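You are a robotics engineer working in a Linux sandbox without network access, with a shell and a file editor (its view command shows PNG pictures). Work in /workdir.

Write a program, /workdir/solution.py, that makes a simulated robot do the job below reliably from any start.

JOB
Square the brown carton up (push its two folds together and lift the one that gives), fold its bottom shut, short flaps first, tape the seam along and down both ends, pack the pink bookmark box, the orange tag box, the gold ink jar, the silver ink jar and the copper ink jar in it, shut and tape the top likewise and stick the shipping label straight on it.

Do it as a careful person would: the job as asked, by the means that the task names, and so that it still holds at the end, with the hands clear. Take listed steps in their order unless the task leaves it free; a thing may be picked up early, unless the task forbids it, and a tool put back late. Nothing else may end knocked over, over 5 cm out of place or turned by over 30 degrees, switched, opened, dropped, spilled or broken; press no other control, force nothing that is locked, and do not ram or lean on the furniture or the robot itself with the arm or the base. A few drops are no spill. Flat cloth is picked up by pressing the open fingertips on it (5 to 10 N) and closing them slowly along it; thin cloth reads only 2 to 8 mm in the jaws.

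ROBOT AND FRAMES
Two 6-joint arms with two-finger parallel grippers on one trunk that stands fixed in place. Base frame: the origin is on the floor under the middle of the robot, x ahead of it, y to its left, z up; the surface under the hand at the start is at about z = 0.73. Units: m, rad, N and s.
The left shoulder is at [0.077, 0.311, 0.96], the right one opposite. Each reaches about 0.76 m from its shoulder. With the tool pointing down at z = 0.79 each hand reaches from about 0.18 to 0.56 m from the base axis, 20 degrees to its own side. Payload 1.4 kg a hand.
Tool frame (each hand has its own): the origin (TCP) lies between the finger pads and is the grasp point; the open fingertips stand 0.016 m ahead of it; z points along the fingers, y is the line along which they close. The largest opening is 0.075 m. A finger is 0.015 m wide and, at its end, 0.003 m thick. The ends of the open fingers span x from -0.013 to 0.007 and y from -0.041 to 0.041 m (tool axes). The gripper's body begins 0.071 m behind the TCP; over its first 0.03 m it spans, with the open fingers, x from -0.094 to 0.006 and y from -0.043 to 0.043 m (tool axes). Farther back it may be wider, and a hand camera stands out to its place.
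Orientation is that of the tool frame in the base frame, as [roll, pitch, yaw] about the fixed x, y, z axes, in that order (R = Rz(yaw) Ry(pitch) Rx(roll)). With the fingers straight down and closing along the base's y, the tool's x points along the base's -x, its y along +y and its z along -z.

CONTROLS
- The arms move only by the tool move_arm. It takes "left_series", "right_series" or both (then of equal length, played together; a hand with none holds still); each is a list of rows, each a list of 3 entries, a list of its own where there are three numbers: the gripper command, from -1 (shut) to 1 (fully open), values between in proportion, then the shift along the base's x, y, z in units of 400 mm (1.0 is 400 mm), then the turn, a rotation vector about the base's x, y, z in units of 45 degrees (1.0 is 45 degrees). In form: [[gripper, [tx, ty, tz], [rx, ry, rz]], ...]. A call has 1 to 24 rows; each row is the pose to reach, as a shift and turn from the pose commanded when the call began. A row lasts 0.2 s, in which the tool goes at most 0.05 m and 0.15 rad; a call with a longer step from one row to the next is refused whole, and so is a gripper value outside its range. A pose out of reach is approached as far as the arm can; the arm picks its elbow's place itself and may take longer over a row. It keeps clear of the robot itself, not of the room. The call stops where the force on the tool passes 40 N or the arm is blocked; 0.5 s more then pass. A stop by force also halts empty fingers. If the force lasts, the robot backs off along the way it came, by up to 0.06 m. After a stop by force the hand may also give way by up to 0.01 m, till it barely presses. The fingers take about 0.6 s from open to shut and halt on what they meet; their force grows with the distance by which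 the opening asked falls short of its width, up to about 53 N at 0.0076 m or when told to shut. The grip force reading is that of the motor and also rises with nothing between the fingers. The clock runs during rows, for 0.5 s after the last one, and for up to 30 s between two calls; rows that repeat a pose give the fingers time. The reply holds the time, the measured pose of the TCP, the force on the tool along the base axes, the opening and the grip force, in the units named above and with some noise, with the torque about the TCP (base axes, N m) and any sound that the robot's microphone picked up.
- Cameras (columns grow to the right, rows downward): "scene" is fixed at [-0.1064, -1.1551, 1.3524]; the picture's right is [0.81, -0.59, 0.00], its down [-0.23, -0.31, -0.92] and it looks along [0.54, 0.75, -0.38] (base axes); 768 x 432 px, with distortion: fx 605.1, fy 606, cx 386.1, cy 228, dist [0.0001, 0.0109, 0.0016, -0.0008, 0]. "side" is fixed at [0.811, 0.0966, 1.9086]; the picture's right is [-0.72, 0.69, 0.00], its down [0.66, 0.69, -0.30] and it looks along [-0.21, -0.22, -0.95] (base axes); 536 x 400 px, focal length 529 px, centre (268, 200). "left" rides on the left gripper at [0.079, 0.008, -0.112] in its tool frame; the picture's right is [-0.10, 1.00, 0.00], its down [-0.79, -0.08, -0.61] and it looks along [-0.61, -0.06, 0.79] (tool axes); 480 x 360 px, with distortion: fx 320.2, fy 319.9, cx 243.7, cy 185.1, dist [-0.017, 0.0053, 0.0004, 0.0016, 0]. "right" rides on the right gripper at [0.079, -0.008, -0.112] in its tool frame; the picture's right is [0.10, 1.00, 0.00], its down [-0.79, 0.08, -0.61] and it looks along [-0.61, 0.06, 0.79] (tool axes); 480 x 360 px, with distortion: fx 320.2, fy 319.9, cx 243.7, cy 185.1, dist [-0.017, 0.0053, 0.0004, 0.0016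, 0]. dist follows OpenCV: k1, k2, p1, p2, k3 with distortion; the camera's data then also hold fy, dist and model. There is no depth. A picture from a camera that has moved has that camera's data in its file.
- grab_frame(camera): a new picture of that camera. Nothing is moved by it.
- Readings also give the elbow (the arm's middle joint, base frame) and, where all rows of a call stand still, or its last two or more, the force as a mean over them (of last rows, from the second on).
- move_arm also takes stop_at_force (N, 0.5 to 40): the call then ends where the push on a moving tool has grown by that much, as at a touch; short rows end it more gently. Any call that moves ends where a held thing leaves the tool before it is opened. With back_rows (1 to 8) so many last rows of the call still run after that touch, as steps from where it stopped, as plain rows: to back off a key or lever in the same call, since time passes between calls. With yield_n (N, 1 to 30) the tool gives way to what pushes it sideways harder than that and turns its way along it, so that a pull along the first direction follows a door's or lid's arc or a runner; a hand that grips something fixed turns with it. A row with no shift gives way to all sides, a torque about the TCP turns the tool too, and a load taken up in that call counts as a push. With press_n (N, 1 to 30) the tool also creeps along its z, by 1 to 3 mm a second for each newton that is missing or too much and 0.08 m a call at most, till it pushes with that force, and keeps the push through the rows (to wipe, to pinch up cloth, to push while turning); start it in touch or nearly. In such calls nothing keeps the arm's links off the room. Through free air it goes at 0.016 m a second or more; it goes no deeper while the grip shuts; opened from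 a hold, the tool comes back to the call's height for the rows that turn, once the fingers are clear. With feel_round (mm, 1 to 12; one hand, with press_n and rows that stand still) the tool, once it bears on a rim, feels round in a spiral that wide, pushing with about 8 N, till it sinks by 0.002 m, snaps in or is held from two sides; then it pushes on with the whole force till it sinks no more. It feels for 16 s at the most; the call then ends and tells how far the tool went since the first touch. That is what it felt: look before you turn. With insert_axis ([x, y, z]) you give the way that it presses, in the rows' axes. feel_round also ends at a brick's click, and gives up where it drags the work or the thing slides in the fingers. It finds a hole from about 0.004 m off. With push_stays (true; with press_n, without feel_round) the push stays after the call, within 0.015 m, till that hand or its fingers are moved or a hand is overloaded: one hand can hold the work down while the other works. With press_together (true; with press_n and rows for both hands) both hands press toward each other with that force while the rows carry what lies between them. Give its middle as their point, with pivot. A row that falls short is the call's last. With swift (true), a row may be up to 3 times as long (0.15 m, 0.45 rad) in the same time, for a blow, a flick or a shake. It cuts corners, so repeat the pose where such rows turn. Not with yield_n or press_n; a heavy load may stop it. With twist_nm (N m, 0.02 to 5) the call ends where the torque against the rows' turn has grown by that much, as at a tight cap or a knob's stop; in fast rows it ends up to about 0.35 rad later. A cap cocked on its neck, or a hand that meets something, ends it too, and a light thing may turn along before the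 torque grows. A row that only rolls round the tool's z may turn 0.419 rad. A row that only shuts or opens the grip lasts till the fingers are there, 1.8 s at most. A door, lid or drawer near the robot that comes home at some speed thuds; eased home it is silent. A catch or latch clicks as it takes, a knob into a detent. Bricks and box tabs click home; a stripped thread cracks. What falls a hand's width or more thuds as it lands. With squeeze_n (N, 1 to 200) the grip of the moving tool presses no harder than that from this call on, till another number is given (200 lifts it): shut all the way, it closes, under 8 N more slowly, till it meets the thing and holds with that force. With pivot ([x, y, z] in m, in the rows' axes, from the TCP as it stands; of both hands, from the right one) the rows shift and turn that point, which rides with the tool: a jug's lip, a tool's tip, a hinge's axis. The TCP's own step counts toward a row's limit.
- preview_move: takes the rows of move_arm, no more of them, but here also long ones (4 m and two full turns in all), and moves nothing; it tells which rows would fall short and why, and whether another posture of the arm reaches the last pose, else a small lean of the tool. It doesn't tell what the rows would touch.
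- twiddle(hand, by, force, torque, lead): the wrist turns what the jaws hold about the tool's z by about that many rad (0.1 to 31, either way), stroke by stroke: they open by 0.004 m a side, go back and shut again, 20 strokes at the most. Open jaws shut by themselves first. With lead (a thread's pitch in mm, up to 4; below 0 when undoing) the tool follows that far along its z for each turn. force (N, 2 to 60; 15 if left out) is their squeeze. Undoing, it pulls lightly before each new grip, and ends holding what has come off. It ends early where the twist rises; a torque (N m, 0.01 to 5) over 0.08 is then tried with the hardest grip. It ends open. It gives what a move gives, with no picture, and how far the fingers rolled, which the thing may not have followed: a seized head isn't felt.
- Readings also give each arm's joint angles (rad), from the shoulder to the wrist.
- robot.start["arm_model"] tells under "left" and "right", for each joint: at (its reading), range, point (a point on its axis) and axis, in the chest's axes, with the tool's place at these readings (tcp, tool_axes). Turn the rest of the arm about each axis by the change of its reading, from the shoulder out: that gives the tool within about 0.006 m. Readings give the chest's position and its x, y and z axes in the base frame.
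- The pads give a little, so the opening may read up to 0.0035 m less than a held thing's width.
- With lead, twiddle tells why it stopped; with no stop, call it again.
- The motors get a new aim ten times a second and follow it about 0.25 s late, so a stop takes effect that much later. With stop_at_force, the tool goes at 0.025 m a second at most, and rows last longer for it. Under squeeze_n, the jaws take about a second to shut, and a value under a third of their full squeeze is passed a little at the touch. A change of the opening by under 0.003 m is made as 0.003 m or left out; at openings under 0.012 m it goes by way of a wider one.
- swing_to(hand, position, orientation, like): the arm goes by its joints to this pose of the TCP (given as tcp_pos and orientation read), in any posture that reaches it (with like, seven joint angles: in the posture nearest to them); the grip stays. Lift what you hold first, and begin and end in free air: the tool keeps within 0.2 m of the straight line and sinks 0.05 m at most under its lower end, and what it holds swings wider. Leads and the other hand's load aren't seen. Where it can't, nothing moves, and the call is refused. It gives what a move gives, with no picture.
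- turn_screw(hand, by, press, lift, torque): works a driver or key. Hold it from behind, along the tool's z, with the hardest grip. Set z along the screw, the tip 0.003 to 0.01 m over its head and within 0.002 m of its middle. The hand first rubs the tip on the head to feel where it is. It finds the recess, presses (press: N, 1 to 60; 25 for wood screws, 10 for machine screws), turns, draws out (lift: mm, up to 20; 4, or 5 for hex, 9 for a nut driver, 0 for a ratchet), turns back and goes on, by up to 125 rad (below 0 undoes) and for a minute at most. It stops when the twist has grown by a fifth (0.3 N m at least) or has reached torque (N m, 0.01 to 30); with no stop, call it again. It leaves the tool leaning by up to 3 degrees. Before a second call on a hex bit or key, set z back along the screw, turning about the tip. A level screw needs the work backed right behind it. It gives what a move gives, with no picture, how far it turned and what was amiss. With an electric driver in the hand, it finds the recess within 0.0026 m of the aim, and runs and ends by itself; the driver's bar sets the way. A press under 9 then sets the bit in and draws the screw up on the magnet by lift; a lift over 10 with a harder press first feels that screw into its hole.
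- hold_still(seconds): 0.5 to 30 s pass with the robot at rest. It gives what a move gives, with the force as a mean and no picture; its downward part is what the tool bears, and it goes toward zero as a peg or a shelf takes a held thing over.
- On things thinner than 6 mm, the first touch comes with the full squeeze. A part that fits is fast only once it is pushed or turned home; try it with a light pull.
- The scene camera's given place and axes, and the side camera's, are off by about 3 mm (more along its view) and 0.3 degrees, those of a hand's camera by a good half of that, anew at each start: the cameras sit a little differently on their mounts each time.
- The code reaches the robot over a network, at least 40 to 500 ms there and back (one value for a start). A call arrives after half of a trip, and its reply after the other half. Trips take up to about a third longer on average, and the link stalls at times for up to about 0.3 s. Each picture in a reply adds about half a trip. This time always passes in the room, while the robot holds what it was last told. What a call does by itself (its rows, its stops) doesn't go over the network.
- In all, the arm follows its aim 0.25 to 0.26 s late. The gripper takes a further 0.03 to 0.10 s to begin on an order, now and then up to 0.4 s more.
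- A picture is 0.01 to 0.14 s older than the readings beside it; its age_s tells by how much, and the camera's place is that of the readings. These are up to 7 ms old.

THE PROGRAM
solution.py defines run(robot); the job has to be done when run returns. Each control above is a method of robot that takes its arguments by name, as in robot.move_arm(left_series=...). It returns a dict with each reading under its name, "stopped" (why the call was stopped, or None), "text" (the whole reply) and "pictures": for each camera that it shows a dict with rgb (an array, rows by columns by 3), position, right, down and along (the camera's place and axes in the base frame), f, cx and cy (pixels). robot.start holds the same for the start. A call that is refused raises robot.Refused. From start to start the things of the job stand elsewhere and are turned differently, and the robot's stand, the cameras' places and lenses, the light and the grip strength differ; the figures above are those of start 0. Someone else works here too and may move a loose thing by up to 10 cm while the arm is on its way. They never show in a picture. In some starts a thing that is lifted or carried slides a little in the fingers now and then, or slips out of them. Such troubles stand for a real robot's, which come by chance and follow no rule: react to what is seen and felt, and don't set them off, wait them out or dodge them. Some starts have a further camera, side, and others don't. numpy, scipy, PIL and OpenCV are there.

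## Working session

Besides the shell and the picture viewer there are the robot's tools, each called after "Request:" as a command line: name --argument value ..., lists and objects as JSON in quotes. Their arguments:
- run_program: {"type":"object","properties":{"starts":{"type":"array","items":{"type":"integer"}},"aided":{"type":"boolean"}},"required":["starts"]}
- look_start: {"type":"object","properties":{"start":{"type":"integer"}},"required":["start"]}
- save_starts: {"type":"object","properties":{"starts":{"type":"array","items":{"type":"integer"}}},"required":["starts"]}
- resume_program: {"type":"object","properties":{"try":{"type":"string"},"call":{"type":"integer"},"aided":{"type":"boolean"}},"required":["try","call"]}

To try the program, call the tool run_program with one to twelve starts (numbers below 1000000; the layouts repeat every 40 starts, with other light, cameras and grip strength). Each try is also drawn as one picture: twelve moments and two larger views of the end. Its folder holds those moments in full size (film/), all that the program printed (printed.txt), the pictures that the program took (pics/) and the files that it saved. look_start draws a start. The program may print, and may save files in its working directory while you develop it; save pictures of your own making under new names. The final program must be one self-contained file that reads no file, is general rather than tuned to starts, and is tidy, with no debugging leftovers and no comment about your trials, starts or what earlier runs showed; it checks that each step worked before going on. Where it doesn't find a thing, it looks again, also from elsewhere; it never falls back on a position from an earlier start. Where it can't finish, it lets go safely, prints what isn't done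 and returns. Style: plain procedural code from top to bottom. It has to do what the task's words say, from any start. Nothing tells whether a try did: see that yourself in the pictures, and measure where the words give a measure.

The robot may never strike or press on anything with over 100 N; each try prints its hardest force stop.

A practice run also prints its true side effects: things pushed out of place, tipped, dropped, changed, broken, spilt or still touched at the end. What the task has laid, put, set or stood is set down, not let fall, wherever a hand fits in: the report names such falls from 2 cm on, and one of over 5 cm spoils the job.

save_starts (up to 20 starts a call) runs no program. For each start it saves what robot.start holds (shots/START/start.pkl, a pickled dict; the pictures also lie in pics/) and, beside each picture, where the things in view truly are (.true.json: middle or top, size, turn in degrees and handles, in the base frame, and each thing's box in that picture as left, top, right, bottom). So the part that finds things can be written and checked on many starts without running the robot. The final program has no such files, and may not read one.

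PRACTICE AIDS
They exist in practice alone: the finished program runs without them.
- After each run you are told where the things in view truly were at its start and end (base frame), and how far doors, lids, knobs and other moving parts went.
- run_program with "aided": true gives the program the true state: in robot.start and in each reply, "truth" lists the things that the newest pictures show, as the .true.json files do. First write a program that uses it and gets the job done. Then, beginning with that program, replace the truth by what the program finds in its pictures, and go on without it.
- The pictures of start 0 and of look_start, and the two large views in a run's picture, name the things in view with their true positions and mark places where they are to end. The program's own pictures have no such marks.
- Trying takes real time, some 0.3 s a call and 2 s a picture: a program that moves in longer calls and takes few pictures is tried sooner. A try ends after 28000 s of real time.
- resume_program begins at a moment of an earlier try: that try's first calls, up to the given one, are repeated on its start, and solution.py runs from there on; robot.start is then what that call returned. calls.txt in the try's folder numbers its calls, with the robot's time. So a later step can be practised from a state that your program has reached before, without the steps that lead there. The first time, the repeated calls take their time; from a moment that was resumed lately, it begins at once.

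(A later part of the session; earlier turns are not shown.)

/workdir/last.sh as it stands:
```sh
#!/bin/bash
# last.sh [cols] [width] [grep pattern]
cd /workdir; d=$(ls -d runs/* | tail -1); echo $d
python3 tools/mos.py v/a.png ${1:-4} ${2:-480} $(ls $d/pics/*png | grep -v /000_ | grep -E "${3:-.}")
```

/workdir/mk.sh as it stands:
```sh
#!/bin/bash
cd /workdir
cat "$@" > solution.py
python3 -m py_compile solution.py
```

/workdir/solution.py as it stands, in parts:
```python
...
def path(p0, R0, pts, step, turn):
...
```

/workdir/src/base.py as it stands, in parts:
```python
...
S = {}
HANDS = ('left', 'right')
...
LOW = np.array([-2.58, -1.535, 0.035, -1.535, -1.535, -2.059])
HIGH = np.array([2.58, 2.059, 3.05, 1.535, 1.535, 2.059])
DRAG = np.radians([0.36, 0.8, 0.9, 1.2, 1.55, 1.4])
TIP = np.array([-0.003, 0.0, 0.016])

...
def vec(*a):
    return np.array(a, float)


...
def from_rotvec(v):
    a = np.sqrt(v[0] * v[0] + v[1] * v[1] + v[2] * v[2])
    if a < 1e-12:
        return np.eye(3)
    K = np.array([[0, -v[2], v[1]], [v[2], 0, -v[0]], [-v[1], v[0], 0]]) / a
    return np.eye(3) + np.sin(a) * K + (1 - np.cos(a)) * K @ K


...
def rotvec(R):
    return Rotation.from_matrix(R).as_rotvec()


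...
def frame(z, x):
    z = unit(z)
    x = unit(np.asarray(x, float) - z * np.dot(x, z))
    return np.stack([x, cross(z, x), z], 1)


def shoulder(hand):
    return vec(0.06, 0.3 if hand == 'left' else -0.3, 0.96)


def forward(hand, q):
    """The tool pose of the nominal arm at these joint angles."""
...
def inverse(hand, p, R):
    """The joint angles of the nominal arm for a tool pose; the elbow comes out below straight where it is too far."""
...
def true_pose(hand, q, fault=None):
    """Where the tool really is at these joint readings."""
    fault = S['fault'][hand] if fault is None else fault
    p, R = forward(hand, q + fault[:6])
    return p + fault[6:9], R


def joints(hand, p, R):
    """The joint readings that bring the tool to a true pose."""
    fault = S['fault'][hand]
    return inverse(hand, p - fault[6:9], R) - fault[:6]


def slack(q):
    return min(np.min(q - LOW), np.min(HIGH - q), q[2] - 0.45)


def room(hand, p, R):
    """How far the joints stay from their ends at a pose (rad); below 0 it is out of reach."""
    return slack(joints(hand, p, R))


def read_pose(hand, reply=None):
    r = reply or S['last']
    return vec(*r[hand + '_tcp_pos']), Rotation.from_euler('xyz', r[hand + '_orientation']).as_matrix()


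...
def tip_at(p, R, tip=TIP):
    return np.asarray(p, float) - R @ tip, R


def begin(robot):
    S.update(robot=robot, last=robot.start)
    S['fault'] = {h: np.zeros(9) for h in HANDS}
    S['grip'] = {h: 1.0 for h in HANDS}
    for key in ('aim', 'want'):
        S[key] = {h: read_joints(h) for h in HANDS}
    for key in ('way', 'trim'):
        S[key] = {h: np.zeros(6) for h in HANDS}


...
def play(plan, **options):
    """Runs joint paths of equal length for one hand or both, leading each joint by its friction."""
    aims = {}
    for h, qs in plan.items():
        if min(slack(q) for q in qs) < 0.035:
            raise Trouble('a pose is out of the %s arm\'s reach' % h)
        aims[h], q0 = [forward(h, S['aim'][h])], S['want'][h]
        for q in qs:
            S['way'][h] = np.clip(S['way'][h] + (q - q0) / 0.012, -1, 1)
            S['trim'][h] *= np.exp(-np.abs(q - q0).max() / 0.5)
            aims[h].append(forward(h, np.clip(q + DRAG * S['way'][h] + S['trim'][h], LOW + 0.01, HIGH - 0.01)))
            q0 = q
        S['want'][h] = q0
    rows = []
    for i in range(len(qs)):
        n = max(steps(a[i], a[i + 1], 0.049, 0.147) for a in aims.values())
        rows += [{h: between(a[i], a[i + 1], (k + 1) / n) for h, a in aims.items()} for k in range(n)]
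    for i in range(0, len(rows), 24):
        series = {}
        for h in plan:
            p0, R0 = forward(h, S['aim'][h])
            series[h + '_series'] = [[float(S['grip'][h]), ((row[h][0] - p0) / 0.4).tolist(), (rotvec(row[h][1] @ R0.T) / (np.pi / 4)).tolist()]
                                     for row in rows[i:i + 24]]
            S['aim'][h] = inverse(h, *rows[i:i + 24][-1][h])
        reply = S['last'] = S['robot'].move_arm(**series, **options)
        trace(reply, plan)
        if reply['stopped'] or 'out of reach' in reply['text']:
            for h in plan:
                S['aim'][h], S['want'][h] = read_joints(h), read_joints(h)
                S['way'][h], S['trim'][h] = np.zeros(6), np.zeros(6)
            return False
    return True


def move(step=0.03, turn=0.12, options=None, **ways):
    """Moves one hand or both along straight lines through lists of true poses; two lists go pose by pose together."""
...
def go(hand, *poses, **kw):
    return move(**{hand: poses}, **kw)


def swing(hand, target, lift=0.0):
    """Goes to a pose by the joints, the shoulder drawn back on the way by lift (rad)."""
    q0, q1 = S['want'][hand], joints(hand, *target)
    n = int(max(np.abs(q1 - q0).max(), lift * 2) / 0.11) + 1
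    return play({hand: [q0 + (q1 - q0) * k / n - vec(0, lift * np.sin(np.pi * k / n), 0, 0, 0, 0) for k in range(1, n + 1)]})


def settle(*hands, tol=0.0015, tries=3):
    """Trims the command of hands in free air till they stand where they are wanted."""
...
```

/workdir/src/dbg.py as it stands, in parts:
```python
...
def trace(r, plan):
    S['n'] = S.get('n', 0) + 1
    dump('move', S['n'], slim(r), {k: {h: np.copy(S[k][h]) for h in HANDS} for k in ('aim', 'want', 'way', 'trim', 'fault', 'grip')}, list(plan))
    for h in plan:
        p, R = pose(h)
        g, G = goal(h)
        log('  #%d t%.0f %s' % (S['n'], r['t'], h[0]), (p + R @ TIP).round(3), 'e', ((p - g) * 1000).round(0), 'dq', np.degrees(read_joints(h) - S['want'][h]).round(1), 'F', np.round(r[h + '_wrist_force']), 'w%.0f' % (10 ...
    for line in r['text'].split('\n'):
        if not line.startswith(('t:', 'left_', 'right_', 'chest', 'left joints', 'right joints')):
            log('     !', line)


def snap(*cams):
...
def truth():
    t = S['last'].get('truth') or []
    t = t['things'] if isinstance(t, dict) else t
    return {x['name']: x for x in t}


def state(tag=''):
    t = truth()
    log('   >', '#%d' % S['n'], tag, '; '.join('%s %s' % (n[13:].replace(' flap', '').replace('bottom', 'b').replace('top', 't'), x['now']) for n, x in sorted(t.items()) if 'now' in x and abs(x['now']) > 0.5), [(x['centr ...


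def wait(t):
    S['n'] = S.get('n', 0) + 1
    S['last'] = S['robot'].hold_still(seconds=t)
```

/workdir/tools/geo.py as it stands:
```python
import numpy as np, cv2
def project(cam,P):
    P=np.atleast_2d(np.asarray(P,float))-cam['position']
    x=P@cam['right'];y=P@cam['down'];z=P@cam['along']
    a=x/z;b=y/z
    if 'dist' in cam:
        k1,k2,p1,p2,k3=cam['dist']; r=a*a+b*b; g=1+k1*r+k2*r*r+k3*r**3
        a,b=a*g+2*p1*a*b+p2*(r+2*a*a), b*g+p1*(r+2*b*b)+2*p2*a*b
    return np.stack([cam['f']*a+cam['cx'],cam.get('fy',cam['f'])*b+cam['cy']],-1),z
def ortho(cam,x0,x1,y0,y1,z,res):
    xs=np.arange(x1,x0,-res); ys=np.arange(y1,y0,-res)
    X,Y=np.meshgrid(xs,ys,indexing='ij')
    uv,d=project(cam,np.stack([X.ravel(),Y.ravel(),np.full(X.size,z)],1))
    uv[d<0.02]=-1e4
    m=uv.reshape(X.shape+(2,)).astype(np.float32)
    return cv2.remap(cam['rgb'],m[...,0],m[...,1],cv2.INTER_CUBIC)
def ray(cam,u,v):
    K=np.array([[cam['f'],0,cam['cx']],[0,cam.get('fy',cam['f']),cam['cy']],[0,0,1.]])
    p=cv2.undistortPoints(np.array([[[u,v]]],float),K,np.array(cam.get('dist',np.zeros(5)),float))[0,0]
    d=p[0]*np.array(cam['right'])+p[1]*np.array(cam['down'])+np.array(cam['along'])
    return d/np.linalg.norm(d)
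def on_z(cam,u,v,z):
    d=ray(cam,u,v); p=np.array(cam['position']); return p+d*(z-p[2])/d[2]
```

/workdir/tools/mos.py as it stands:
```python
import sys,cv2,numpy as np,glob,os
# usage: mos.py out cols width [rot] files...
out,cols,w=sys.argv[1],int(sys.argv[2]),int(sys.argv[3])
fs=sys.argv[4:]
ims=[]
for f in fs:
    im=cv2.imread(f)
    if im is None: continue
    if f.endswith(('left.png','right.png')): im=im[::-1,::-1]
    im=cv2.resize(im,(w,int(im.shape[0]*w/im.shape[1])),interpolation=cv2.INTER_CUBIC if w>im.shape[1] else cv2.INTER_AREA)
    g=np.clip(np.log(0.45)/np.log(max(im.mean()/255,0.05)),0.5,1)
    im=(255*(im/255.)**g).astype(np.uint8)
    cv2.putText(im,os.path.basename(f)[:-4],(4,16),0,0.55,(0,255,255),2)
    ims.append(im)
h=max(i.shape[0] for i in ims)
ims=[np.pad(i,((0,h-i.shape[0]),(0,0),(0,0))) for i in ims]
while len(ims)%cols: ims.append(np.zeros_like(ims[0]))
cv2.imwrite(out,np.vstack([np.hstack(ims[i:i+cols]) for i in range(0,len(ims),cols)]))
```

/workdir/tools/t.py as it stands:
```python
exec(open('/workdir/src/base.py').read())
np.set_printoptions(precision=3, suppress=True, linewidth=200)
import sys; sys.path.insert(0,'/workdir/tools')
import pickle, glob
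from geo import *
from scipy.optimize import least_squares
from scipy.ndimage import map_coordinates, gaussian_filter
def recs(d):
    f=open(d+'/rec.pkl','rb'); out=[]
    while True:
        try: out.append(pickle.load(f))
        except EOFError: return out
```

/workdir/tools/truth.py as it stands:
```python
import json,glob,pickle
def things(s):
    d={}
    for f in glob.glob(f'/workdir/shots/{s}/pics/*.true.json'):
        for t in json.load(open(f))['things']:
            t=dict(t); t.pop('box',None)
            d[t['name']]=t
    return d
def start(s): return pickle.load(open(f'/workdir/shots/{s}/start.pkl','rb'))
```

```bash
cd /workdir && python3 -c "
import sys; sys.path.insert(0,'tools')
from truth import *
for n,t in things(37).items(): print(t)
"; ls runs; ls shots/37/pics; ls v | head -50
```

```text
{'name': 'brown carton', 'centre': [0.46, -0.155, 0.732], 'size': [0.22, 0.101, 0.004], 'yaw': -90.0, 'tilt': 0, 'foot_top_z': [0.73, 0.733]}
{'name': 'pink bookmark box', 'centre': [0.385, 0.105, 0.746], 'size': [0.16, 0.056, 0.024], 'yaw': -90.0, 'tilt': 0, 'foot_top_z': [0.734, 0.758]}
{'name': 'brown carton inside', 'top': [0.415, -0.155, 0.808], 'size': [0.208, 0.138], 'yaw': -90.0}
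{'name': 'orange tag box', 'centre': [0.47, 0.105, 0.75], 'size': [0.11, 0.055, 0.032], 'yaw': -90.0, 'tilt': 0, 'foot_top_z': [0.734, 0.766]}
{'name': 'gold ink jar', 'centre': [0.548, 0.169, 0.754], 'size': [0.039, 0.039, 0.04], 'yaw': -90.0, 'tilt': 0, 'foot_top_z': [0.734, 0.774]}
{'name': 'silver ink jar', 'centre': [0.548, 0.105, 0.754], 'size': [0.039, 0.039, 0.04], 'yaw': -90.0, 'tilt': 0, 'foot_top_z': [0.734, 0.774]}
{'name': 'copper ink jar', 'centre': [0.548, 0.041, 0.754], 'size': [0.039, 0.039, 0.04], 'yaw': -90.0, 'tilt': 0, 'foot_top_z': [0.734, 0.774]}
{'name': 'shipping label', 'centre': [0.677, 0.04, 0.805], 'size': [0.076, 0.1, 0.0], 'yaw': -90.0, 'tilt': 0, 'foot_top_z': [0.804, 0.806]}
{'name': 'brown carton left bottom flap', 'centre': [0.375, -0.12, 0.738], 'handles': [[0.345, -0.144, 0.739]], 'moves': 'turns', 'axis': [0.0, -1.0, 0.03], 'pivot': [0.413, -0.12, 0.738], 'now': 0.0, 'shut_open': [90.0, 0.0]}
{'name': 'brown carton front bottom flap', 'centre': [0.371, -0.155, 0.732], 'handles': [[0.341, -0.119, 0.732]], 'moves': 'turns', 'axis': [0.0, 1.0, 0.0], 'pivot': [0.409, -0.155, 0.732], 'now': 0.0, 'shut_open': [90.0, 0.0]}
{'name': 'brown carton left wall', 'centre': [0.46, -0.12, 0.738], 'moves': 'turns', 'axis': [-1.0, 0.0, 0.0], 'pivot': [0.46, -0.195, 0.739], 'now': 2.0, 'shut_open': [90.0, 0.0]}
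{'name': 'brown carton back bottom flap', 'centre': [0.371, -0.305, 0.741], 'handles': [[0.342, -0.34, 0.741]], 'moves': 'turns', 'axis': [0.0, -1.0, 0.0], 'pivot': [0.409, -0.305, 0.741], 'now': 0.0, 'shut_open': [90.0, 0.0]}
{'name': 'brown carton right bottom flap', 'centre': [0.375, -0.34, 0.734], 'handles': [[0.345, -0.316, 0.734]], 'moves': 'turns', 'axis': [0.0, 1.0, -0.03], 'pivot': [0.413, -0.34, 0.734], 'now': -0.0, 'shut_open': [90.0, 0.0]}
{'name': 'brown carton back wall', 'centre': [0.46, -0.305, 0.741], 'moves': 'turns', 'axis': [-1.0, 0.0, 0.0], 'pivot': [0.46, -0.415, 0.739], 'now': 178.0, 'shut_open': [90.0, 0.0]}
{'name': 'brown carton left top flap', 'centre': [0.545, -0.12, 0.738], 'handles': [[0.575, -0.12, 0.738]], 'moves': 'turns', 'axis': [0.0, 1.0, -0.03], 'pivot': [0.507, -0.12, 0.738], 'now': 0.0, 'shut_open': [90.0, 0.0]}
{'name': 'brown carton right wall', 'centre': [0.46, -0.34, 0.734], 'moves': 'turns', 'axis': [-1.0, 0.0, 0.0], 'pivot': [0.46, -0.265, 0.733], 'now': 2.0, 'shut_open': [90.0, 0.0]}
003_start0
004_start0
005_start3
006_start37
007_start117
007_start37
007_start77
000_left.json
000_left.png
000_left.true.json
000_right.json
000_right.png
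000_right.true.json
000_scene.json
000_scene.png
000_scene.true.json
000_side.json
000_side.png
000_side.true.json
a.png
cal1.pkl
o0.png
o1.png
scene0.png
scene1.png
scene2.png
scene3.png
side0.png
side1.png
side2.png
side3.png
```

View /workdir/shots/37/pics/000_scene.png

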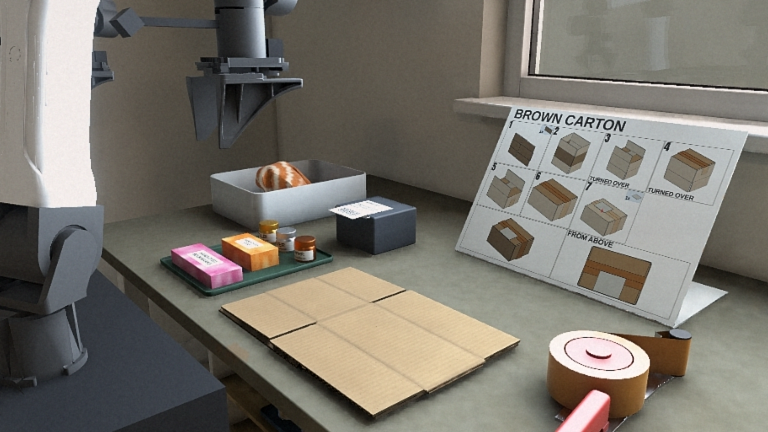

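View /workdir/shots/37/pics/000_side.png

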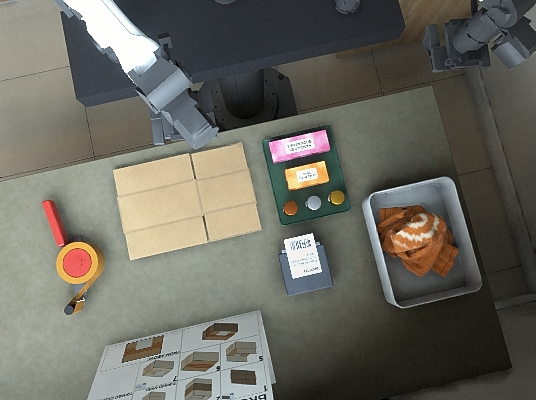

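```bash
cd /workdir && python3 - <<'E'
s=open('src/base.py').read()
s=s.replace('''    p, R = forward(hand, q + fault[:6])
    return p + fault[6:9], R
''','''    p, R = forward(hand, q + fault[:6])
    B = from_rotvec(vec(fault[9], fault[10], 0))
    return shoulder(hand) + B @ (p - shoulder(hand)) + fault[6:9], B @ R
''')
s=s.replace('''    return inverse(hand, p - fault[6:9], R) - fault[:6]
''','''    B = from_rotvec(vec(-fault[9], -fault[10], 0))
    return inverse(hand, shoulder(hand) + B @ (p - fault[6:9] - shoulder(hand)), B @ R) - fault[:6]
''')
s=s.replace("np.zeros(9)","np.zeros(11)")
open('src/base.py','w').write(s)
E
cat > exp/common.py <<'E'
def fault37():
    S['fault']['right'] = np.r_[np.radians([-0.2,-0.4,1.4,1.1,-0.8,5.7]), .0105-.0002,0,-.0007, np.radians([-.2,-.35])]
    S['fault']['left'] = np.r_[np.radians([0.6,2.0,-0.9,4.9,-2.0,8.2]), .0155-.001,.001,-.001, np.radians([-.35,-1.4])]

def tool(z, x):
    return frame(z, x)

def lean(az, tilt):
    """unit vector pointing down, leaning by tilt toward azimuth az"""
    a, t = np.radians([az, tilt])
    return vec(np.cos(a) * np.sin(t), np.sin(a) * np.sin(t), -np.cos(t))

E
cat > /tmp/a.py <<'E'
exec(open('/workdir/tools/t.py').read()); exec(open('/workdir/exp/common.py').read())
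S['fault']={}; fault37()
# right hand pushing fold C
for name,z,x in [('vert cam->robot',lean(0,0),[-1,0,0]),('lean+y20 cam robot',lean(90,20),[-1,0,0]),('lean+y20 cam+y',lean(90,20),[0,1,0]),('lean+y30 cam+y',lean(90,30),[0,1,0]),('lean+y30 cam-y',lean(90,30),[0,-1,0]),('lean+y45 cam-y',lean(90,45),[0,-1,0]),('lean 60,40 cam-y',lean(60,40),[0,-1,0]),('lean 60,40 cam robot',lean(60,40),[-1,0,0])]:
    R=frame(z,x)
    print(name,[round(room('right',*tip_at([.46,-.265-.15*np.cos(a),.735+.15*np.sin(a)],R)),2) for a in np.radians([0,30,60,90,120])])
for name,z,x in [('lean-y20 cam robot',lean(-90,20),[-1,0,0]),('lean-y30 cam robot',lean(-90,30),[-1,0,0]),('lean-y30 cam+y',lean(-90,30),[0,1,0]),('lean-y30 cam-y',lean(-90,30),[0,-1,0]),('lean-45,30 cam-y',lean(-45,30),[-1,1,0])]:
    R=frame(z,x)
    print(name,[round(room('left',*tip_at([x_,-.04,.735],R)),2) for x_ in (.36,.46,.56)])
E
python3 /tmp/a.py
```

```text
vert cam->robot [np.float64(0.76), np.float64(0.56), np.float64(0.4), np.float64(0.33), np.float64(0.37)]
lean+y20 cam robot [np.float64(0.54), np.float64(0.38), np.float64(0.31), np.float64(0.34), np.float64(0.49)]
lean+y20 cam+y [np.float64(0.61), np.float64(0.46), np.float64(0.39), np.float64(0.44), np.float64(0.56)]
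lean+y30 cam+y [np.float64(0.44), np.float64(0.33), np.float64(0.31), np.float64(0.42), np.float64(0.63)]
lean+y30 cam-y [np.float64(-0.08), np.float64(-0.03), np.float64(0.11), np.float64(0.33), np.float64(0.55)]
lean+y45 cam-y [np.float64(-0.27), np.float64(-0.23), np.float64(-0.08), np.float64(0.16), np.float64(0.42)]
lean 60,40 cam-y [np.float64(-0.25), np.float64(-0.18), np.float64(0.0), np.float64(0.27), np.float64(0.53)]
lean 60,40 cam robot [np.float64(0.82), np.float64(0.73), np.float64(0.73), np.float64(0.86), np.float64(0.93)]
lean-y20 cam robot [np.float64(1.17), np.float64(0.61), np.float64(-0.58)]
lean-y30 cam robot [np.float64(1.15), np.float64(0.8), np.float64(-0.42)]
lean-y30 cam+y [np.float64(1.18), np.float64(0.94), np.float64(-0.25)]
lean-y30 cam-y [np.float64(-0.38), np.float64(-0.23), np.float64(-0.13)]
lean-45,30 cam-y [np.float64(1.05), np.float64(1.16), np.float64(0.53)]
```

```bash
cd /workdir && cat > exp/s1.py <<'E'
def run(robot):
    begin(robot); fault37()
    S['grip'] = {'left': -1, 'right': -1}
    RL = frame(lean(-45, 25), [-1, 0, 0])
    RR = frame(lean(90, 20), [0, 1, 0])
    swing('left', tip_at([.46, -.02, .85], RL))
    swing('right', tip_at([.46, -.45, .82], RR))
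    move(left=[tip_at([.46, -.030, .76], RL)], right=[tip_at([.46, -.445, .76], RR)])
    settle('left', 'right')
    move(left=[tip_at([.46, -.030, .733], RL)], right=[tip_at([.46, -.445, .733], RR)], step=0.01)
    snap('scene', 'left', 'right'); state('down')
    face = vec(.007, 0, .016)
    move(left=[tip_at([.46, -.036, .731], RL)], right=[tip_at([.46, -.410, .731], RR, face)], step=0.01)
    state('touch'); snap('scene')
    B = vec(.46, -.265, .733)
    for th in (5, 10, 20, 30, 45, 60, 75, 90, 105, 120):
        a = np.radians(th)
        C = B + 0.142 * vec(0, -np.cos(a), np.sin(a))
        s = min(0.025, 0.005 + th * 0.0005)
        go('right', tip_at(C + s * RR[:, 2], RR, face), step=0.015)
        state(str(th))
        if th in (20, 60, 120): snap('scene')
    go('right', tip_at([.46, -.33, .86], RR, face))
    state('off'); snap('scene')
    wait(5); state('later')
E
./mk.sh src/base.py src/dbg.py exp/common.py exp/s1.py
```

```text
(no output)
```

Request:
run_program --starts '[37]' --aided true

```text
start 37: the program ran to its end; ended at 36 s after 28 calls; force stops 0; side effects: none; picture: runs/008_start37/film.png
truly, at the start (base frame, m): brown carton middle [0.46, -0.155, 0.732], turned -90.0 degrees; pink bookmark box middle [0.385, 0.105, 0.746], turned -90.0 degrees; brown carton inside top [0.415, -0.155, 0.808], turned -90.0 degrees; orange tag box middle [0.47, 0.105, 0.75], turned -90.0 degrees; gold ink jar middle [0.548, 0.169, 0.754], turned -90.0 degrees; silver ink jar middle [0.548, 0.105, 0.754], turned -90.0 degrees; copper ink jar middle [0.548, 0.041, 0.754], turned -90.0 degrees; shipping label middle [0.677, 0.04, 0.805], turned -90.0 degrees; brown carton left bottom flap middle [0.375, -0.12,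 0.738], turned to 0.0 degrees (shut 90.0, open 0.0); brown carton front bottom flap middle [0.371, -0.155, 0.732], turned to 0.0 degrees (shut 90.0, open 0.0); brown carton left wall middle [0.46, -0.12, 0.738], turned to 2.0 degrees (shut 90.0, open 0.0); brown carton back bottom flap middle [0.371, -0.305, 0.741], turned to 0.0 degrees (shut 90.0, open 0.0); brown carton right bottom flap middle [0.375, -0.34, 0.734], turned to -0.0 degrees (shut 90.0, open 0.0); brown carton back wall middle [0.46, -0.305, 0.741], turned to 178.0 degrees (shut 90.0, open 0.0); brown carton left top flap middle [0.545, -0.12, 0.738], turned to 0.0 degrees (shut 90.0, open 0.0); brown carton right wall middle [0.46, -0.34, 0.734], turned to 2.0 degrees (shut 90.0, open 0.0)
truly, at the end (base frame, m): brown carton middle [0.47, -0.076, 0.732], turned -81.0 degrees; pink bookmark box middle [0.365, 0.125, 0.746], turned -78.0 degrees; brown carton inside top [0.426, -0.083, 0.809], turned -81.0 degrees; orange tag box middle [0.449, 0.142, 0.75], turned -78.0 degrees; gold ink jar middle [0.512, 0.221, 0.754], turned -78.0 degrees; silver ink jar middle [0.525, 0.158, 0.754], turned -78.0 degrees; copper ink jar middle [0.538, 0.095, 0.754], turned -78.0 degrees; shipping label middle [0.677, 0.04, 0.805], turned -90.0 degrees; brown carton left wall middle [0.465, -0.042, 0.738], turned to 2.0 degrees (shut 90.0, open 0.0); order tray middle [0.444, 0.142, 0.735], turned -78.0 degrees; brown carton left bottom flap middle [0.381, -0.055, 0.738], turned to 0.1 degrees (shut 90.0, open 0.0); brown carton left top flap middle [0.548, -0.028, 0.738], turned to 0.6 degrees (shut 90.0, open 0.0); brown carton front bottom flap middle [0.382, -0.09, 0.732], turned to 0.0 degrees (shut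 90.0, open 0.0); brown carton front top flap middle [0.558, -0.062, 0.732], turned to -0.2 degrees (shut 90.0, open 0.0); brown carton right bottom flap middle [0.415, -0.272, 0.734], turned to 0.1 degrees (shut 90.0, open 0.0); brown carton right wall middle [0.499, -0.259, 0.734], turned to 2.0 degrees (shut 90.0, open 0.0)
truly, parts that move: brown carton left bottom flap turns from 90 (shut) to 0 (open) degrees: 0 at the start, 0 to 0.1 on the way, 0.1 at the end; brown carton front bottom flap turns from 90 (shut) to 0 (open) degrees: 0 at the start, 0 to 0 on the way, 0 at the end; brown carton left wall turns from 90 (shut) to 0 (open) degrees: 2 at the start, 2 to 2 on the way, 2 at the end; brown carton back bottom flap turns from 90 (shut) to 0 (open) degrees: 0 at the start, 0 to 0 on the way, 0 at the end; brown carton right bottom flap turns from 90 (shut) to 0 (open) degrees: -0 at the start, -0 to 0.1 on the way, 0.1 at the end; brown carton back wall turns from 90 (shut) to 0 (open) degrees: 178 at the start, 178 to 178 on the way, 178 at the end; brown carton left top flap turns from 90 (shut) to 0 (open) degrees: 0 at the start, 0 to 0.6 on the way, 0.6 at the end; brown carton right wall turns from 90 (shut) to 0 (open) degrees: 2 at the start, 2 to 2 on the way, 2 at the end
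```

```bash
cd /workdir && cat $(ls -d runs/* | tail -1)/log.txt; ./last.sh 3 600
```

```text
  #1 t4 l [ 0.455 -0.023  0.853] e [-5. -2.  3.] dq [-0.3 -0.8  0.8 -0.1 -0.8 -0.3] F [-5.  3.  0.] w0 
  #2 t8 r [ 0.46  -0.451  0.821] e [-0. -1.  1.] dq [-0.2 -0.6  0.8 -0.6  0.2  0.5] F [-6.  4. -1.] w0 
  #3 t10 l [ 0.455 -0.03   0.762] e [-5. -0.  2.] dq [ 0.  -0.7  1.  -0.  -1.  -0.9] F [ 0. -0.  1.] w0 
  #3 t10 r [ 0.461 -0.449  0.763] e [ 1. -4.  3.] dq [-0.6 -0.3 -0.1  0.2  0.6  0.6] F [ 1. -2.  1.] w0 
  #4 t11 l [ 0.456 -0.031  0.758] e [-3. -0. -2.] dq [ 0.  -0.1  1.  -0.9 -0.8 -0.8] F [-2.  2.  1.] w0 
  #4 t11 r [ 0.461 -0.447  0.76 ] e [ 1. -2. -0.] dq [-0.4 -0.3  0.6 -0.9  0.6  0.5] F [ 1. -1.  1.] w0 
  #5 t11 l [ 0.46  -0.031  0.76 ] e [ 0. -1. -0.] dq [ 0.  -0.1  0.6 -0.9 -0.2 -0.6] F [-2.  2.  1.] w0 
  #5 t11 r [ 0.462 -0.444  0.76 ] e [2. 1. 0.] dq [ 0.  -0.4  0.8 -1.1  0.6  0.6] F [-1.  0.  0.] w0 
  #6 t12 r [ 0.46  -0.442  0.758] e [-0.  3. -2.] dq [ 0.2  0.   0.8 -0.6  0.5  0.5] F [-4.  3.  1.] w0 
  #7 t13 l [ 0.458 -0.028  0.734] e [-2.  2.  1.] dq [ 0.  -0.2 -0.2  1.1  0.2 -0.5] F [-3.  4.  5.] w0 
  #7 t13 r [ 0.458 -0.44   0.734] e [-2.  4.  1.] dq [0.2 0.1 0.1 0.8 0.5 0.6] F [-2.  1.  2.] w0 
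   > #10 down left wall 2.0; right wall 2.0 [([0.46, -0.155, 0.732], -90.0, 0)]
  #11 t15 l [ 0.464 -0.037  0.735] e [ 4. -1.  4.] dq [ 0.1 -0.1 -1.   1.   0.3  0. ] F [-3.  3.  1.] w0 
  #11 t15 r [ 0.461 -0.434  0.733] e [  1. -14.   6.] dq [-1.2 -0.4 -1.5  0.9 -1.  -0.9] F [ 2. -8.  5.] w0 
   > #11 touch back wall 178.0; left wall 2.0; right wall 2.0 [([0.46, -0.155, 0.732], -90.0, 0)]
  #13 t16 r [ 0.462 -0.423  0.734] e [ 2. -9. -1.] dq [-0.6  0.4 -1.3  0.  -1.1 -0.6] F [ 2. -5.  0.] w0 
   > #13 5 back wall 178.0; left wall 2.0; right wall 2.0 [([0.46, -0.155, 0.732], -90.0, 0)]
  #14 t16 r [ 0.459 -0.412  0.735] e [ -1.  -2. -10.] dq [-0.   1.4 -0.3 -0.9 -0.6 -0. ] F [ 3. -4. -2.] w0 
   > #14 10 back wall 178.0; left wall 2.0; right wall 2.0 [([0.46, -0.146, 0.732], -91.0, 0)]
  #15 t17 r [ 0.46  -0.41   0.756] e [-0. -7. -8.] dq [-0.6  0.8  0.  -1.4 -1.   0.1] F [ 3. -6. -1.] w0 
   > #15 20 back wall 178.0; left wall 2.0; right wall 2.0 [([0.46, -0.145, 0.738], -90.0, 3)]
  #17 t18 r [ 0.465 -0.407  0.777] e [  4. -16.  -5.] dq [-1.2  0.6 -0.9 -1.7 -1.7 -0.1] F [ 3. -7.  0.] w0 
   > #17 30 back wall 178.0; left wall 2.0; right wall 2.0 [([0.462, -0.144, 0.745], -90.0, 7)]
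  #18 t19 r [ 0.468 -0.402  0.802] e [  7. -34.  -5.] dq [-2.6  0.3 -1.5 -2.6 -4.  -0.3] F [  3. -11.   0.] w0 
   > #18 45 back wall 178.0; left wall 2.0; right wall 2.0 [([0.463, -0.143, 0.752], -89.0, 11)]
  #19 t21 r [ 0.477 -0.392  0.828] e [ 16. -53.  -1.] dq [-3.8 -0.7 -1.7 -4.7 -6.7  0.1] F [  3. -14.   3.] w0 
   > #19 60 back wall 178.0; left wall 2.0; right wall 2.0 [([0.466, -0.14, 0.76], -88.0, 15)]
  #21 t22 r [ 0.498 -0.381  0.847] e [ 36. -74.   4.] dq [-5.  -1.5 -2.2 -8.5 -9.6  1.2] F [  4. -17.   5.] w0 
   > #21 75 back wall 178.0; left wall 2.0; right wall 2.0 [([0.473, -0.136, 0.766], -84.0, 18)]
  #22 t23 r [ 0.532 -0.366  0.868] e [ 67. -95.  19.] dq [ -6.5  -2.4  -3.3 -13.6 -11.6   2.1] F [  5. -20.   7.] w0 
   > #22 90 back wall 178.0; left wall 2.0; right wall 2.0 [([0.483, -0.132, 0.772], -78.0, 22)]
  #23 t25 r [ 0.568 -0.351  0.89 ] e [ 102. -116.   46.] dq [ -8.1  -3.9  -4.5 -18.4 -14.6   3.7] F [ 2. -2.  0.] w0 stopped in row 3 (right hand): the arm was blocked (hand on something outside); the commanded pose is now the measured one
     ! stops so far: 1
     ! stopped in row 3 (right hand): the arm was blocked (hand on something outside); the commanded pose is now the measured one
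   > #23 105 back wall 178.0; left wall 2.0; right wall 2.0 [([0.494, -0.123, 0.778], -72.0, 25)]
  #24 t28 r [ 0.554 -0.31   0.849] e [  89. -110.   19.] dq [ -7.8  -2.3  -2.8 -15.2 -17.    3.6] F [-0. -0. -0.] w0 stopped in row 13 (right hand): the arm was blocked (hand on something outside); the commanded pose is now the measured one
     ! stops so far: 2
     ! stopped in row 13 (right hand): the arm was blocked (hand on something outside); the commanded pose is now the measured one
   > #24 120 back wall 178.0; left t 0.6; left wall 2.0; right wall 2.0 [([0.483, -0.068, 0.766], -73.0, 18)]
  #26 t30 r [ 0.458 -0.331  0.855] e [-2.  8. -1.] dq [ 0.7  0.3  0.4  0.2  1.1 -0.2] F [-3.  2. -0.] w0 
     ! stops so far: 2
   > #26 off left t 0.6; left wall 2.0; right wall 2.0 [([0.47, -0.076, 0.732], -81.0, 0)]
   > #28 later left t 0.6; left wall 2.0; right wall 2.0 [([0.47, -0.076, 0.732], -81.0, 0)]
runs/008_start37
```

View /workdir/v/a.png

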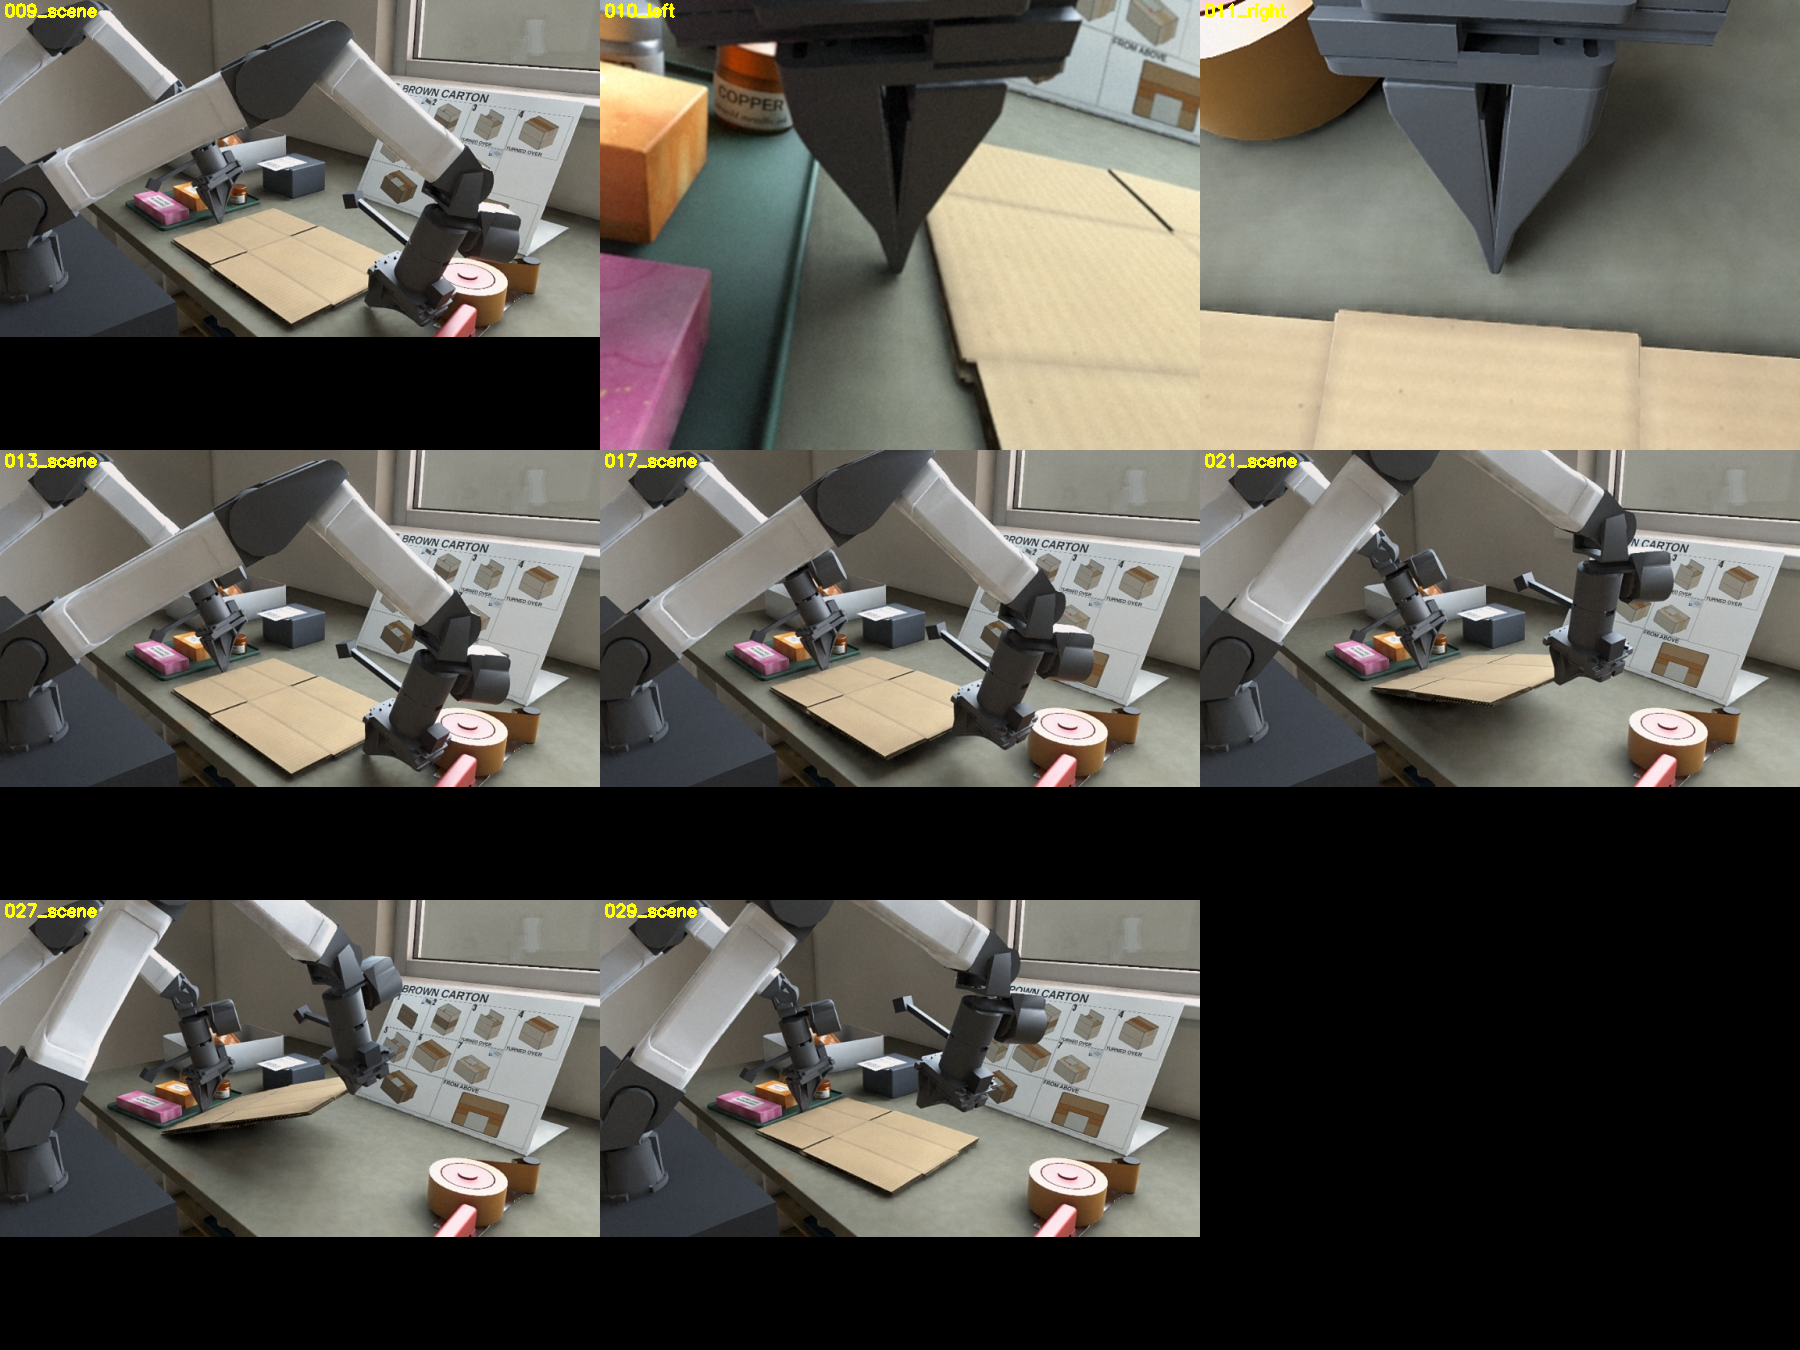

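```bash
cd /workdir && cat > /tmp/a.py <<'E'
exec(open('/workdir/tools/t.py').read())
def jac(h,q):
    p,R=forward(h,q); J=np.zeros((6,6))
    for j in range(6):
        p1,R1=forward(h,q+np.eye(6)[j]*1e-5); J[:3,j]=(p1-p)/1e-5; J[3:,j]=rotvec(R1@R.T)/1e-5
    return J
T=[];D=[]
for r in recs('runs/008_start37'):
    if r[0]=='move' and not r[2]['stopped']:
        for h in HANDS:
            q=inverse(h,*read_pose(h,r[2])); w=np.r_[r[2][h+'_wrist_force'],r[2][h+'_torque']]
            t=jac(h,q).T@w; d=q-r[3]['aim'][h]
            T.append(t);D.append(d)
            if r[1] in (15,17,18,19,21,22): print(r[1],h[0],t.round(2),np.degrees(d).round(1),np.round(w,1))
T=np.array(T);D=np.array(D)
for j in range(6):
    k=np.polyfit(D[:,j],T[:,j],1); print(j,k,np.std(T[:,j]-np.polyval(k,D[:,j])))
E
python3 /tmp/a.py
```

```text
15 l [ 0.38 -0.36  1.19  1.    0.01  0.15] [ 0.5 -1.4  1.1  0.9  0.3  0.4] [-3.8  4.3  3.   0.   0.   0. ]
15 r [-1.86 -0.64 -1.61 -1.21 -0.55  0.06] [-1.4  1.1 -0.3 -3.4 -1.7 -0.5] [ 2.7 -5.5 -1.  -0.  -0.1  0. ]
17 l [ 0.56 -0.51  0.9   0.79  0.06  0.15] [ 0.5 -1.4  1.1  0.9  0.3  0.4] [-3.   4.1  2.9 -0.  -0.  -0. ]
17 r [-2.46 -1.18 -2.18 -1.46 -0.67  0.08] [-2.   1.  -1.3 -3.6 -2.5 -0.8] [ 3.3 -7.1  0.1 -0.1 -0.1  0. ]
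18 l [ 0.91 -0.65  1.17  1.05  0.13  0.15] [ 0.5 -1.4  1.   1.1  0.4  0.4] [-3.7  5.5  3.8 -0.   0.   0. ]
18 r [-4.08 -1.29 -2.67 -1.8  -1.24  0.1 ] [-3.3  0.7 -2.  -4.4 -5.  -1.1] [  3.4 -11.    0.3  -0.   -0.    0. ]
19 l [ 1.39 -1.16  0.68  0.82  0.22  0.11] [ 0.6 -1.4  0.9  1.5  0.7  0.5] [-2.6  5.7  4.5 -0.1  0.   0. ]
19 r [-5.57 -2.29 -3.43 -1.9  -1.64  0.08] [-4.5 -0.2 -2.2 -6.5 -7.7 -0.8] [  3.1 -14.3   3.3  -0.    0.    0. ]
21 l [ 1.18 -1.35  0.84  1.03  0.18  0.06] [ 0.7 -1.4  0.7  2.1  0.9  0.4] [-3.7  5.9  5.4  0.   0.1  0.1]
21 r [-7.16 -3.11 -4.43 -2.43 -2.14  0.22] [ -5.6  -1.   -2.8  -9.  -10.7   0.2] [  4.3 -17.3   5.1  -0.1  -0.   -0. ]
22 l [ 1.49 -1.53  0.61  0.89  0.29  0.02] [ 0.8 -1.4  0.7  2.3  1.   0.1] [-3.1  6.   5.5 -0.   0.   0.2]
22 r [-8.82 -3.73 -5.13 -2.78 -2.63  0.41] [ -7.1  -1.8  -4.  -12.8 -12.9   1. ] [  5.3 -19.5   6.6  -0.1  -0.   -0.1]
0 [63.217 -0.182] 0.7884218232638641
1 [-12.721  -0.816] 1.1230137400320195
2 [73.626 -0.273] 0.4230133779988225
3 [10.264  0.114] 0.8691582817260785
4 [ 9.943 -0.081] 0.2572980083988943
5 [1.947 0.067] 0.10682420402382303
```

```bash
cd /workdir && python3 - <<'E'
s=open('src/base.py').read()
s=s.replace('''TIP = np''','''STIFF = np.array([80.0, 80.0, 80.0, 10.0, 10.0, 10.0])
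TIP = np''')
s=s.replace('''def slack(q):''','''def strain(hand, q, force):
    """How far the soft joints must be led for the fingertips to push with this force."""
    tips = [p + R @ TIP for p, R in (forward(hand, q + d) for d in np.vstack([np.zeros(6), np.eye(6) * 1e-4]))]
    return (np.array(tips[1:]) - tips[0]) @ force / 1e-4 / STIFF


def slack(q):''')
s=s.replace('''    for key in ('way', 'trim'):
        S[key] = {h: np.zeros(6) for h in HANDS}
''','''    for key, n in (('way', 6), ('trim', 6), ('push', 3), ('pushed', 3)):
        S[key] = {h: np.zeros(n) for h in HANDS}
''')
s=s.replace('''        for q in qs:
            S['way'][h] = np.clip''','''        for k, q in enumerate(qs):
            push = S['pushed'][h] + (S['push'][h] - S['pushed'][h]) * (k + 1) / len(qs)
            S['way'][h] = np.clip''')
s=s.replace('''            aims[h].append(forward(h, np.clip(q + DRAG * S['way'][h] + S['trim'][h], LOW + 0.01, HIGH - 0.01)))
            q0 = q
        S['want'][h] = q0
''','''            lead = DRAG * S['way'][h] + S['trim'][h] + (strain(h, q, push) if push.any() else 0)
            aims[h].append(forward(h, np.clip(q + lead, LOW + 0.01, HIGH - 0.01)))
            q0 = q
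        S['want'][h], S['pushed'][h] = q0, S['push'][h].copy()
''')
s=s.replace('''                S['way'][h], S['trim'][h] = np.zeros(6), np.zeros(6)
''','''                for key in ('way', 'trim', 'push', 'pushed'):
                    S[key][h] = S[key][h] * 0
''')
open('src/base.py','w').write(s)
s=open('src/dbg.py').read()
s=s.replace("if not line.startswith(('t:',","if not line.startswith(('t:', 'stop',")
s=s.replace("r['stopped'] or '')","(r['stopped'] or '')[:70])")
open('src/dbg.py','w').write(s)
E
cat >> exp/common.py <<'E'
def push(rows=3, **f):
    for h in f:
        S['push'][h] = np.array(f[h], float)
    return play({h: [S['want'][h]] * rows for h in f})

E
cat > exp/s1.py <<'E'
def run(robot):
    begin(robot); fault37()
    S['grip'] = {'left': -1, 'right': -1}
    RL = frame(lean(-45, 25), [-1, 0, 0])
    RR = frame(lean(90, 20), [0, 1, 0])
    swing('left', tip_at([.46, -.02, .85], RL))
    swing('right', tip_at([.46, -.45, .82], RR))
    move(left=[tip_at([.46, -.030, .76], RL)], right=[tip_at([.46, -.445, .76], RR)])
    settle('left', 'right')
    move(left=[tip_at([.46, -.030, .733], RL)], right=[tip_at([.46, -.445, .733], RR)], step=0.01)
    face = vec(.007, 0, .016)
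    move(left=[tip_at([.46, -.038, .731], RL)], right=[tip_at([.46, -.418, .729], RR, face)], step=0.01)
    state('touch')
    push(left=[0, -5, 0], right=[0, 5, 0])
    go('right', tip_at([.46, -.418, .745], RR, face), step=0.01)
    for F in (10, 15, 20, 25, 30, 35):
        push(left=[0, -F, 0], right=[0, F, 0])
        state(str(F))
        if F in (10, 30): snap('scene', 'left', 'right')
        if truth()['brown carton right wall']['now'] > 3: break
    snap('scene')
E
./mk.sh src/base.py src/dbg.py exp/common.py exp/s1.py
```

```text
(no output)
```

Request:
run_program --starts '[37]' --aided true

```text
start 37: the program ran to its end; ended at 27 s after 23 calls; force stops 1, the hardest at 40 N; side effects: none; picture: runs/009_start37/film.png
truly, at the start (base frame, m): brown carton middle [0.46, -0.155, 0.732], turned -90.0 degrees; pink bookmark box middle [0.385, 0.105, 0.746], turned -90.0 degrees; brown carton inside top [0.415, -0.155, 0.808], turned -90.0 degrees; orange tag box middle [0.47, 0.105, 0.75], turned -90.0 degrees; gold ink jar middle [0.548, 0.169, 0.754], turned -90.0 degrees; silver ink jar middle [0.548, 0.105, 0.754], turned -90.0 degrees; copper ink jar middle [0.548, 0.041, 0.754], turned -90.0 degrees; shipping label middle [0.677, 0.04, 0.805], turned -90.0 degrees; brown carton left bottom flap middle [0.375, -0.12, 0.738], turned to 0.0 degrees (shut 90.0, open 0.0); brown carton front bottom flap middle [0.371, -0.155, 0.732], turned to 0.0 degrees (shut 90.0, open 0.0); brown carton left wall middle [0.46, -0.12, 0.738], turned to 2.0 degrees (shut 90.0, open 0.0); brown carton back bottom flap middle [0.371, -0.305, 0.741], turned to 0.0 degrees (shut 90.0, open 0.0); brown carton right bottom flap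 middle [0.375, -0.34, 0.734], turned to -0.0 degrees (shut 90.0, open 0.0); brown carton back wall middle [0.46, -0.305, 0.741], turned to 178.0 degrees (shut 90.0, open 0.0); brown carton left top flap middle [0.545, -0.12, 0.738], turned to 0.0 degrees (shut 90.0, open 0.0); brown carton right wall middle [0.46, -0.34, 0.734], turned to 2.0 degrees (shut 90.0, open 0.0)
truly, at the end (base frame, m): pink bookmark box middle [0.385, 0.105, 0.746], turned -90.0 degrees; brown carton inside top [0.415, -0.109, 0.808], turned -92.0 degrees; orange tag box middle [0.47, 0.105, 0.75], turned -90.0 degrees; gold ink jar middle [0.548, 0.169, 0.754], turned -90.0 degrees; silver ink jar middle [0.548, 0.105, 0.754], turned -90.0 degrees; copper ink jar middle [0.548, 0.041, 0.754], turned -90.0 degrees; shipping label middle [0.677, 0.04, 0.805], turned -90.0 degrees; brown carton left wall middle [0.461, -0.076, 0.738], turned to 2.0 degrees (shut 90.0, open 0.0); brown carton front bottom flap middle [0.371, -0.108, 0.732], turned to 0.0 degrees (shut 90.0, open 0.0); brown carton left bottom flap middle [0.376, -0.073, 0.738], turned to 0.0 degrees (shut 90.0, open 0.0); brown carton back wall middle [0.454, -0.261, 0.741], turned to 178.0 degrees (shut 90.0, open 0.0); brown carton front top flap middle [0.548, -0.114, 0.732], turned to 0.0 degrees (shut 90.0, open 0.0); brown carton back bottom flap middle [0.365, -0.257, 0.741], turned to 0.0 degrees (shut 90.0, open 0.0); brown carton left top flap middle [0.545, -0.079, 0.738], turned to 0.0 degrees (shut 90.0, open 0.0); brown carton right wall middle [0.453, -0.296, 0.734], turned to 2.0 degrees (shut 90.0, open 0.0); brown carton back top flap middle [0.543, -0.264, 0.741], turned to 0.0 degrees (shut 90.0, open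 0.0)
truly, parts that move: brown carton left bottom flap turns from 90 (shut) to 0 (open) degrees: 0 at the start, 0 to 0 on the way, 0 at the end; brown carton front bottom flap turns from 90 (shut) to 0 (open) degrees: 0 at the start, 0 to 0 on the way, 0 at the end; brown carton left wall turns from 90 (shut) to 0 (open) degrees: 2 at the start, 2 to 2 on the way, 2 at the end; brown carton back bottom flap turns from 90 (shut) to 0 (open) degrees: 0 at the start, 0 to 0 on the way, 0 at the end; brown carton right bottom flap turns from 90 (shut) to 0 (open) degrees: -0 at the start, -0 to -0 on the way, -0 at the end; brown carton back wall turns from 90 (shut) to 0 (open) degrees: 178 at the start, 178 to 178 on the way, 178 at the end; brown carton left top flap turns from 90 (shut) to 0 (open) degrees: 0 at the start, 0 to 0 on the way, 0 at the end; brown carton right wall turns from 90 (shut) to 0 (open) degrees: 2 at the start, 2 to 2 on the way, 2 at the end
```

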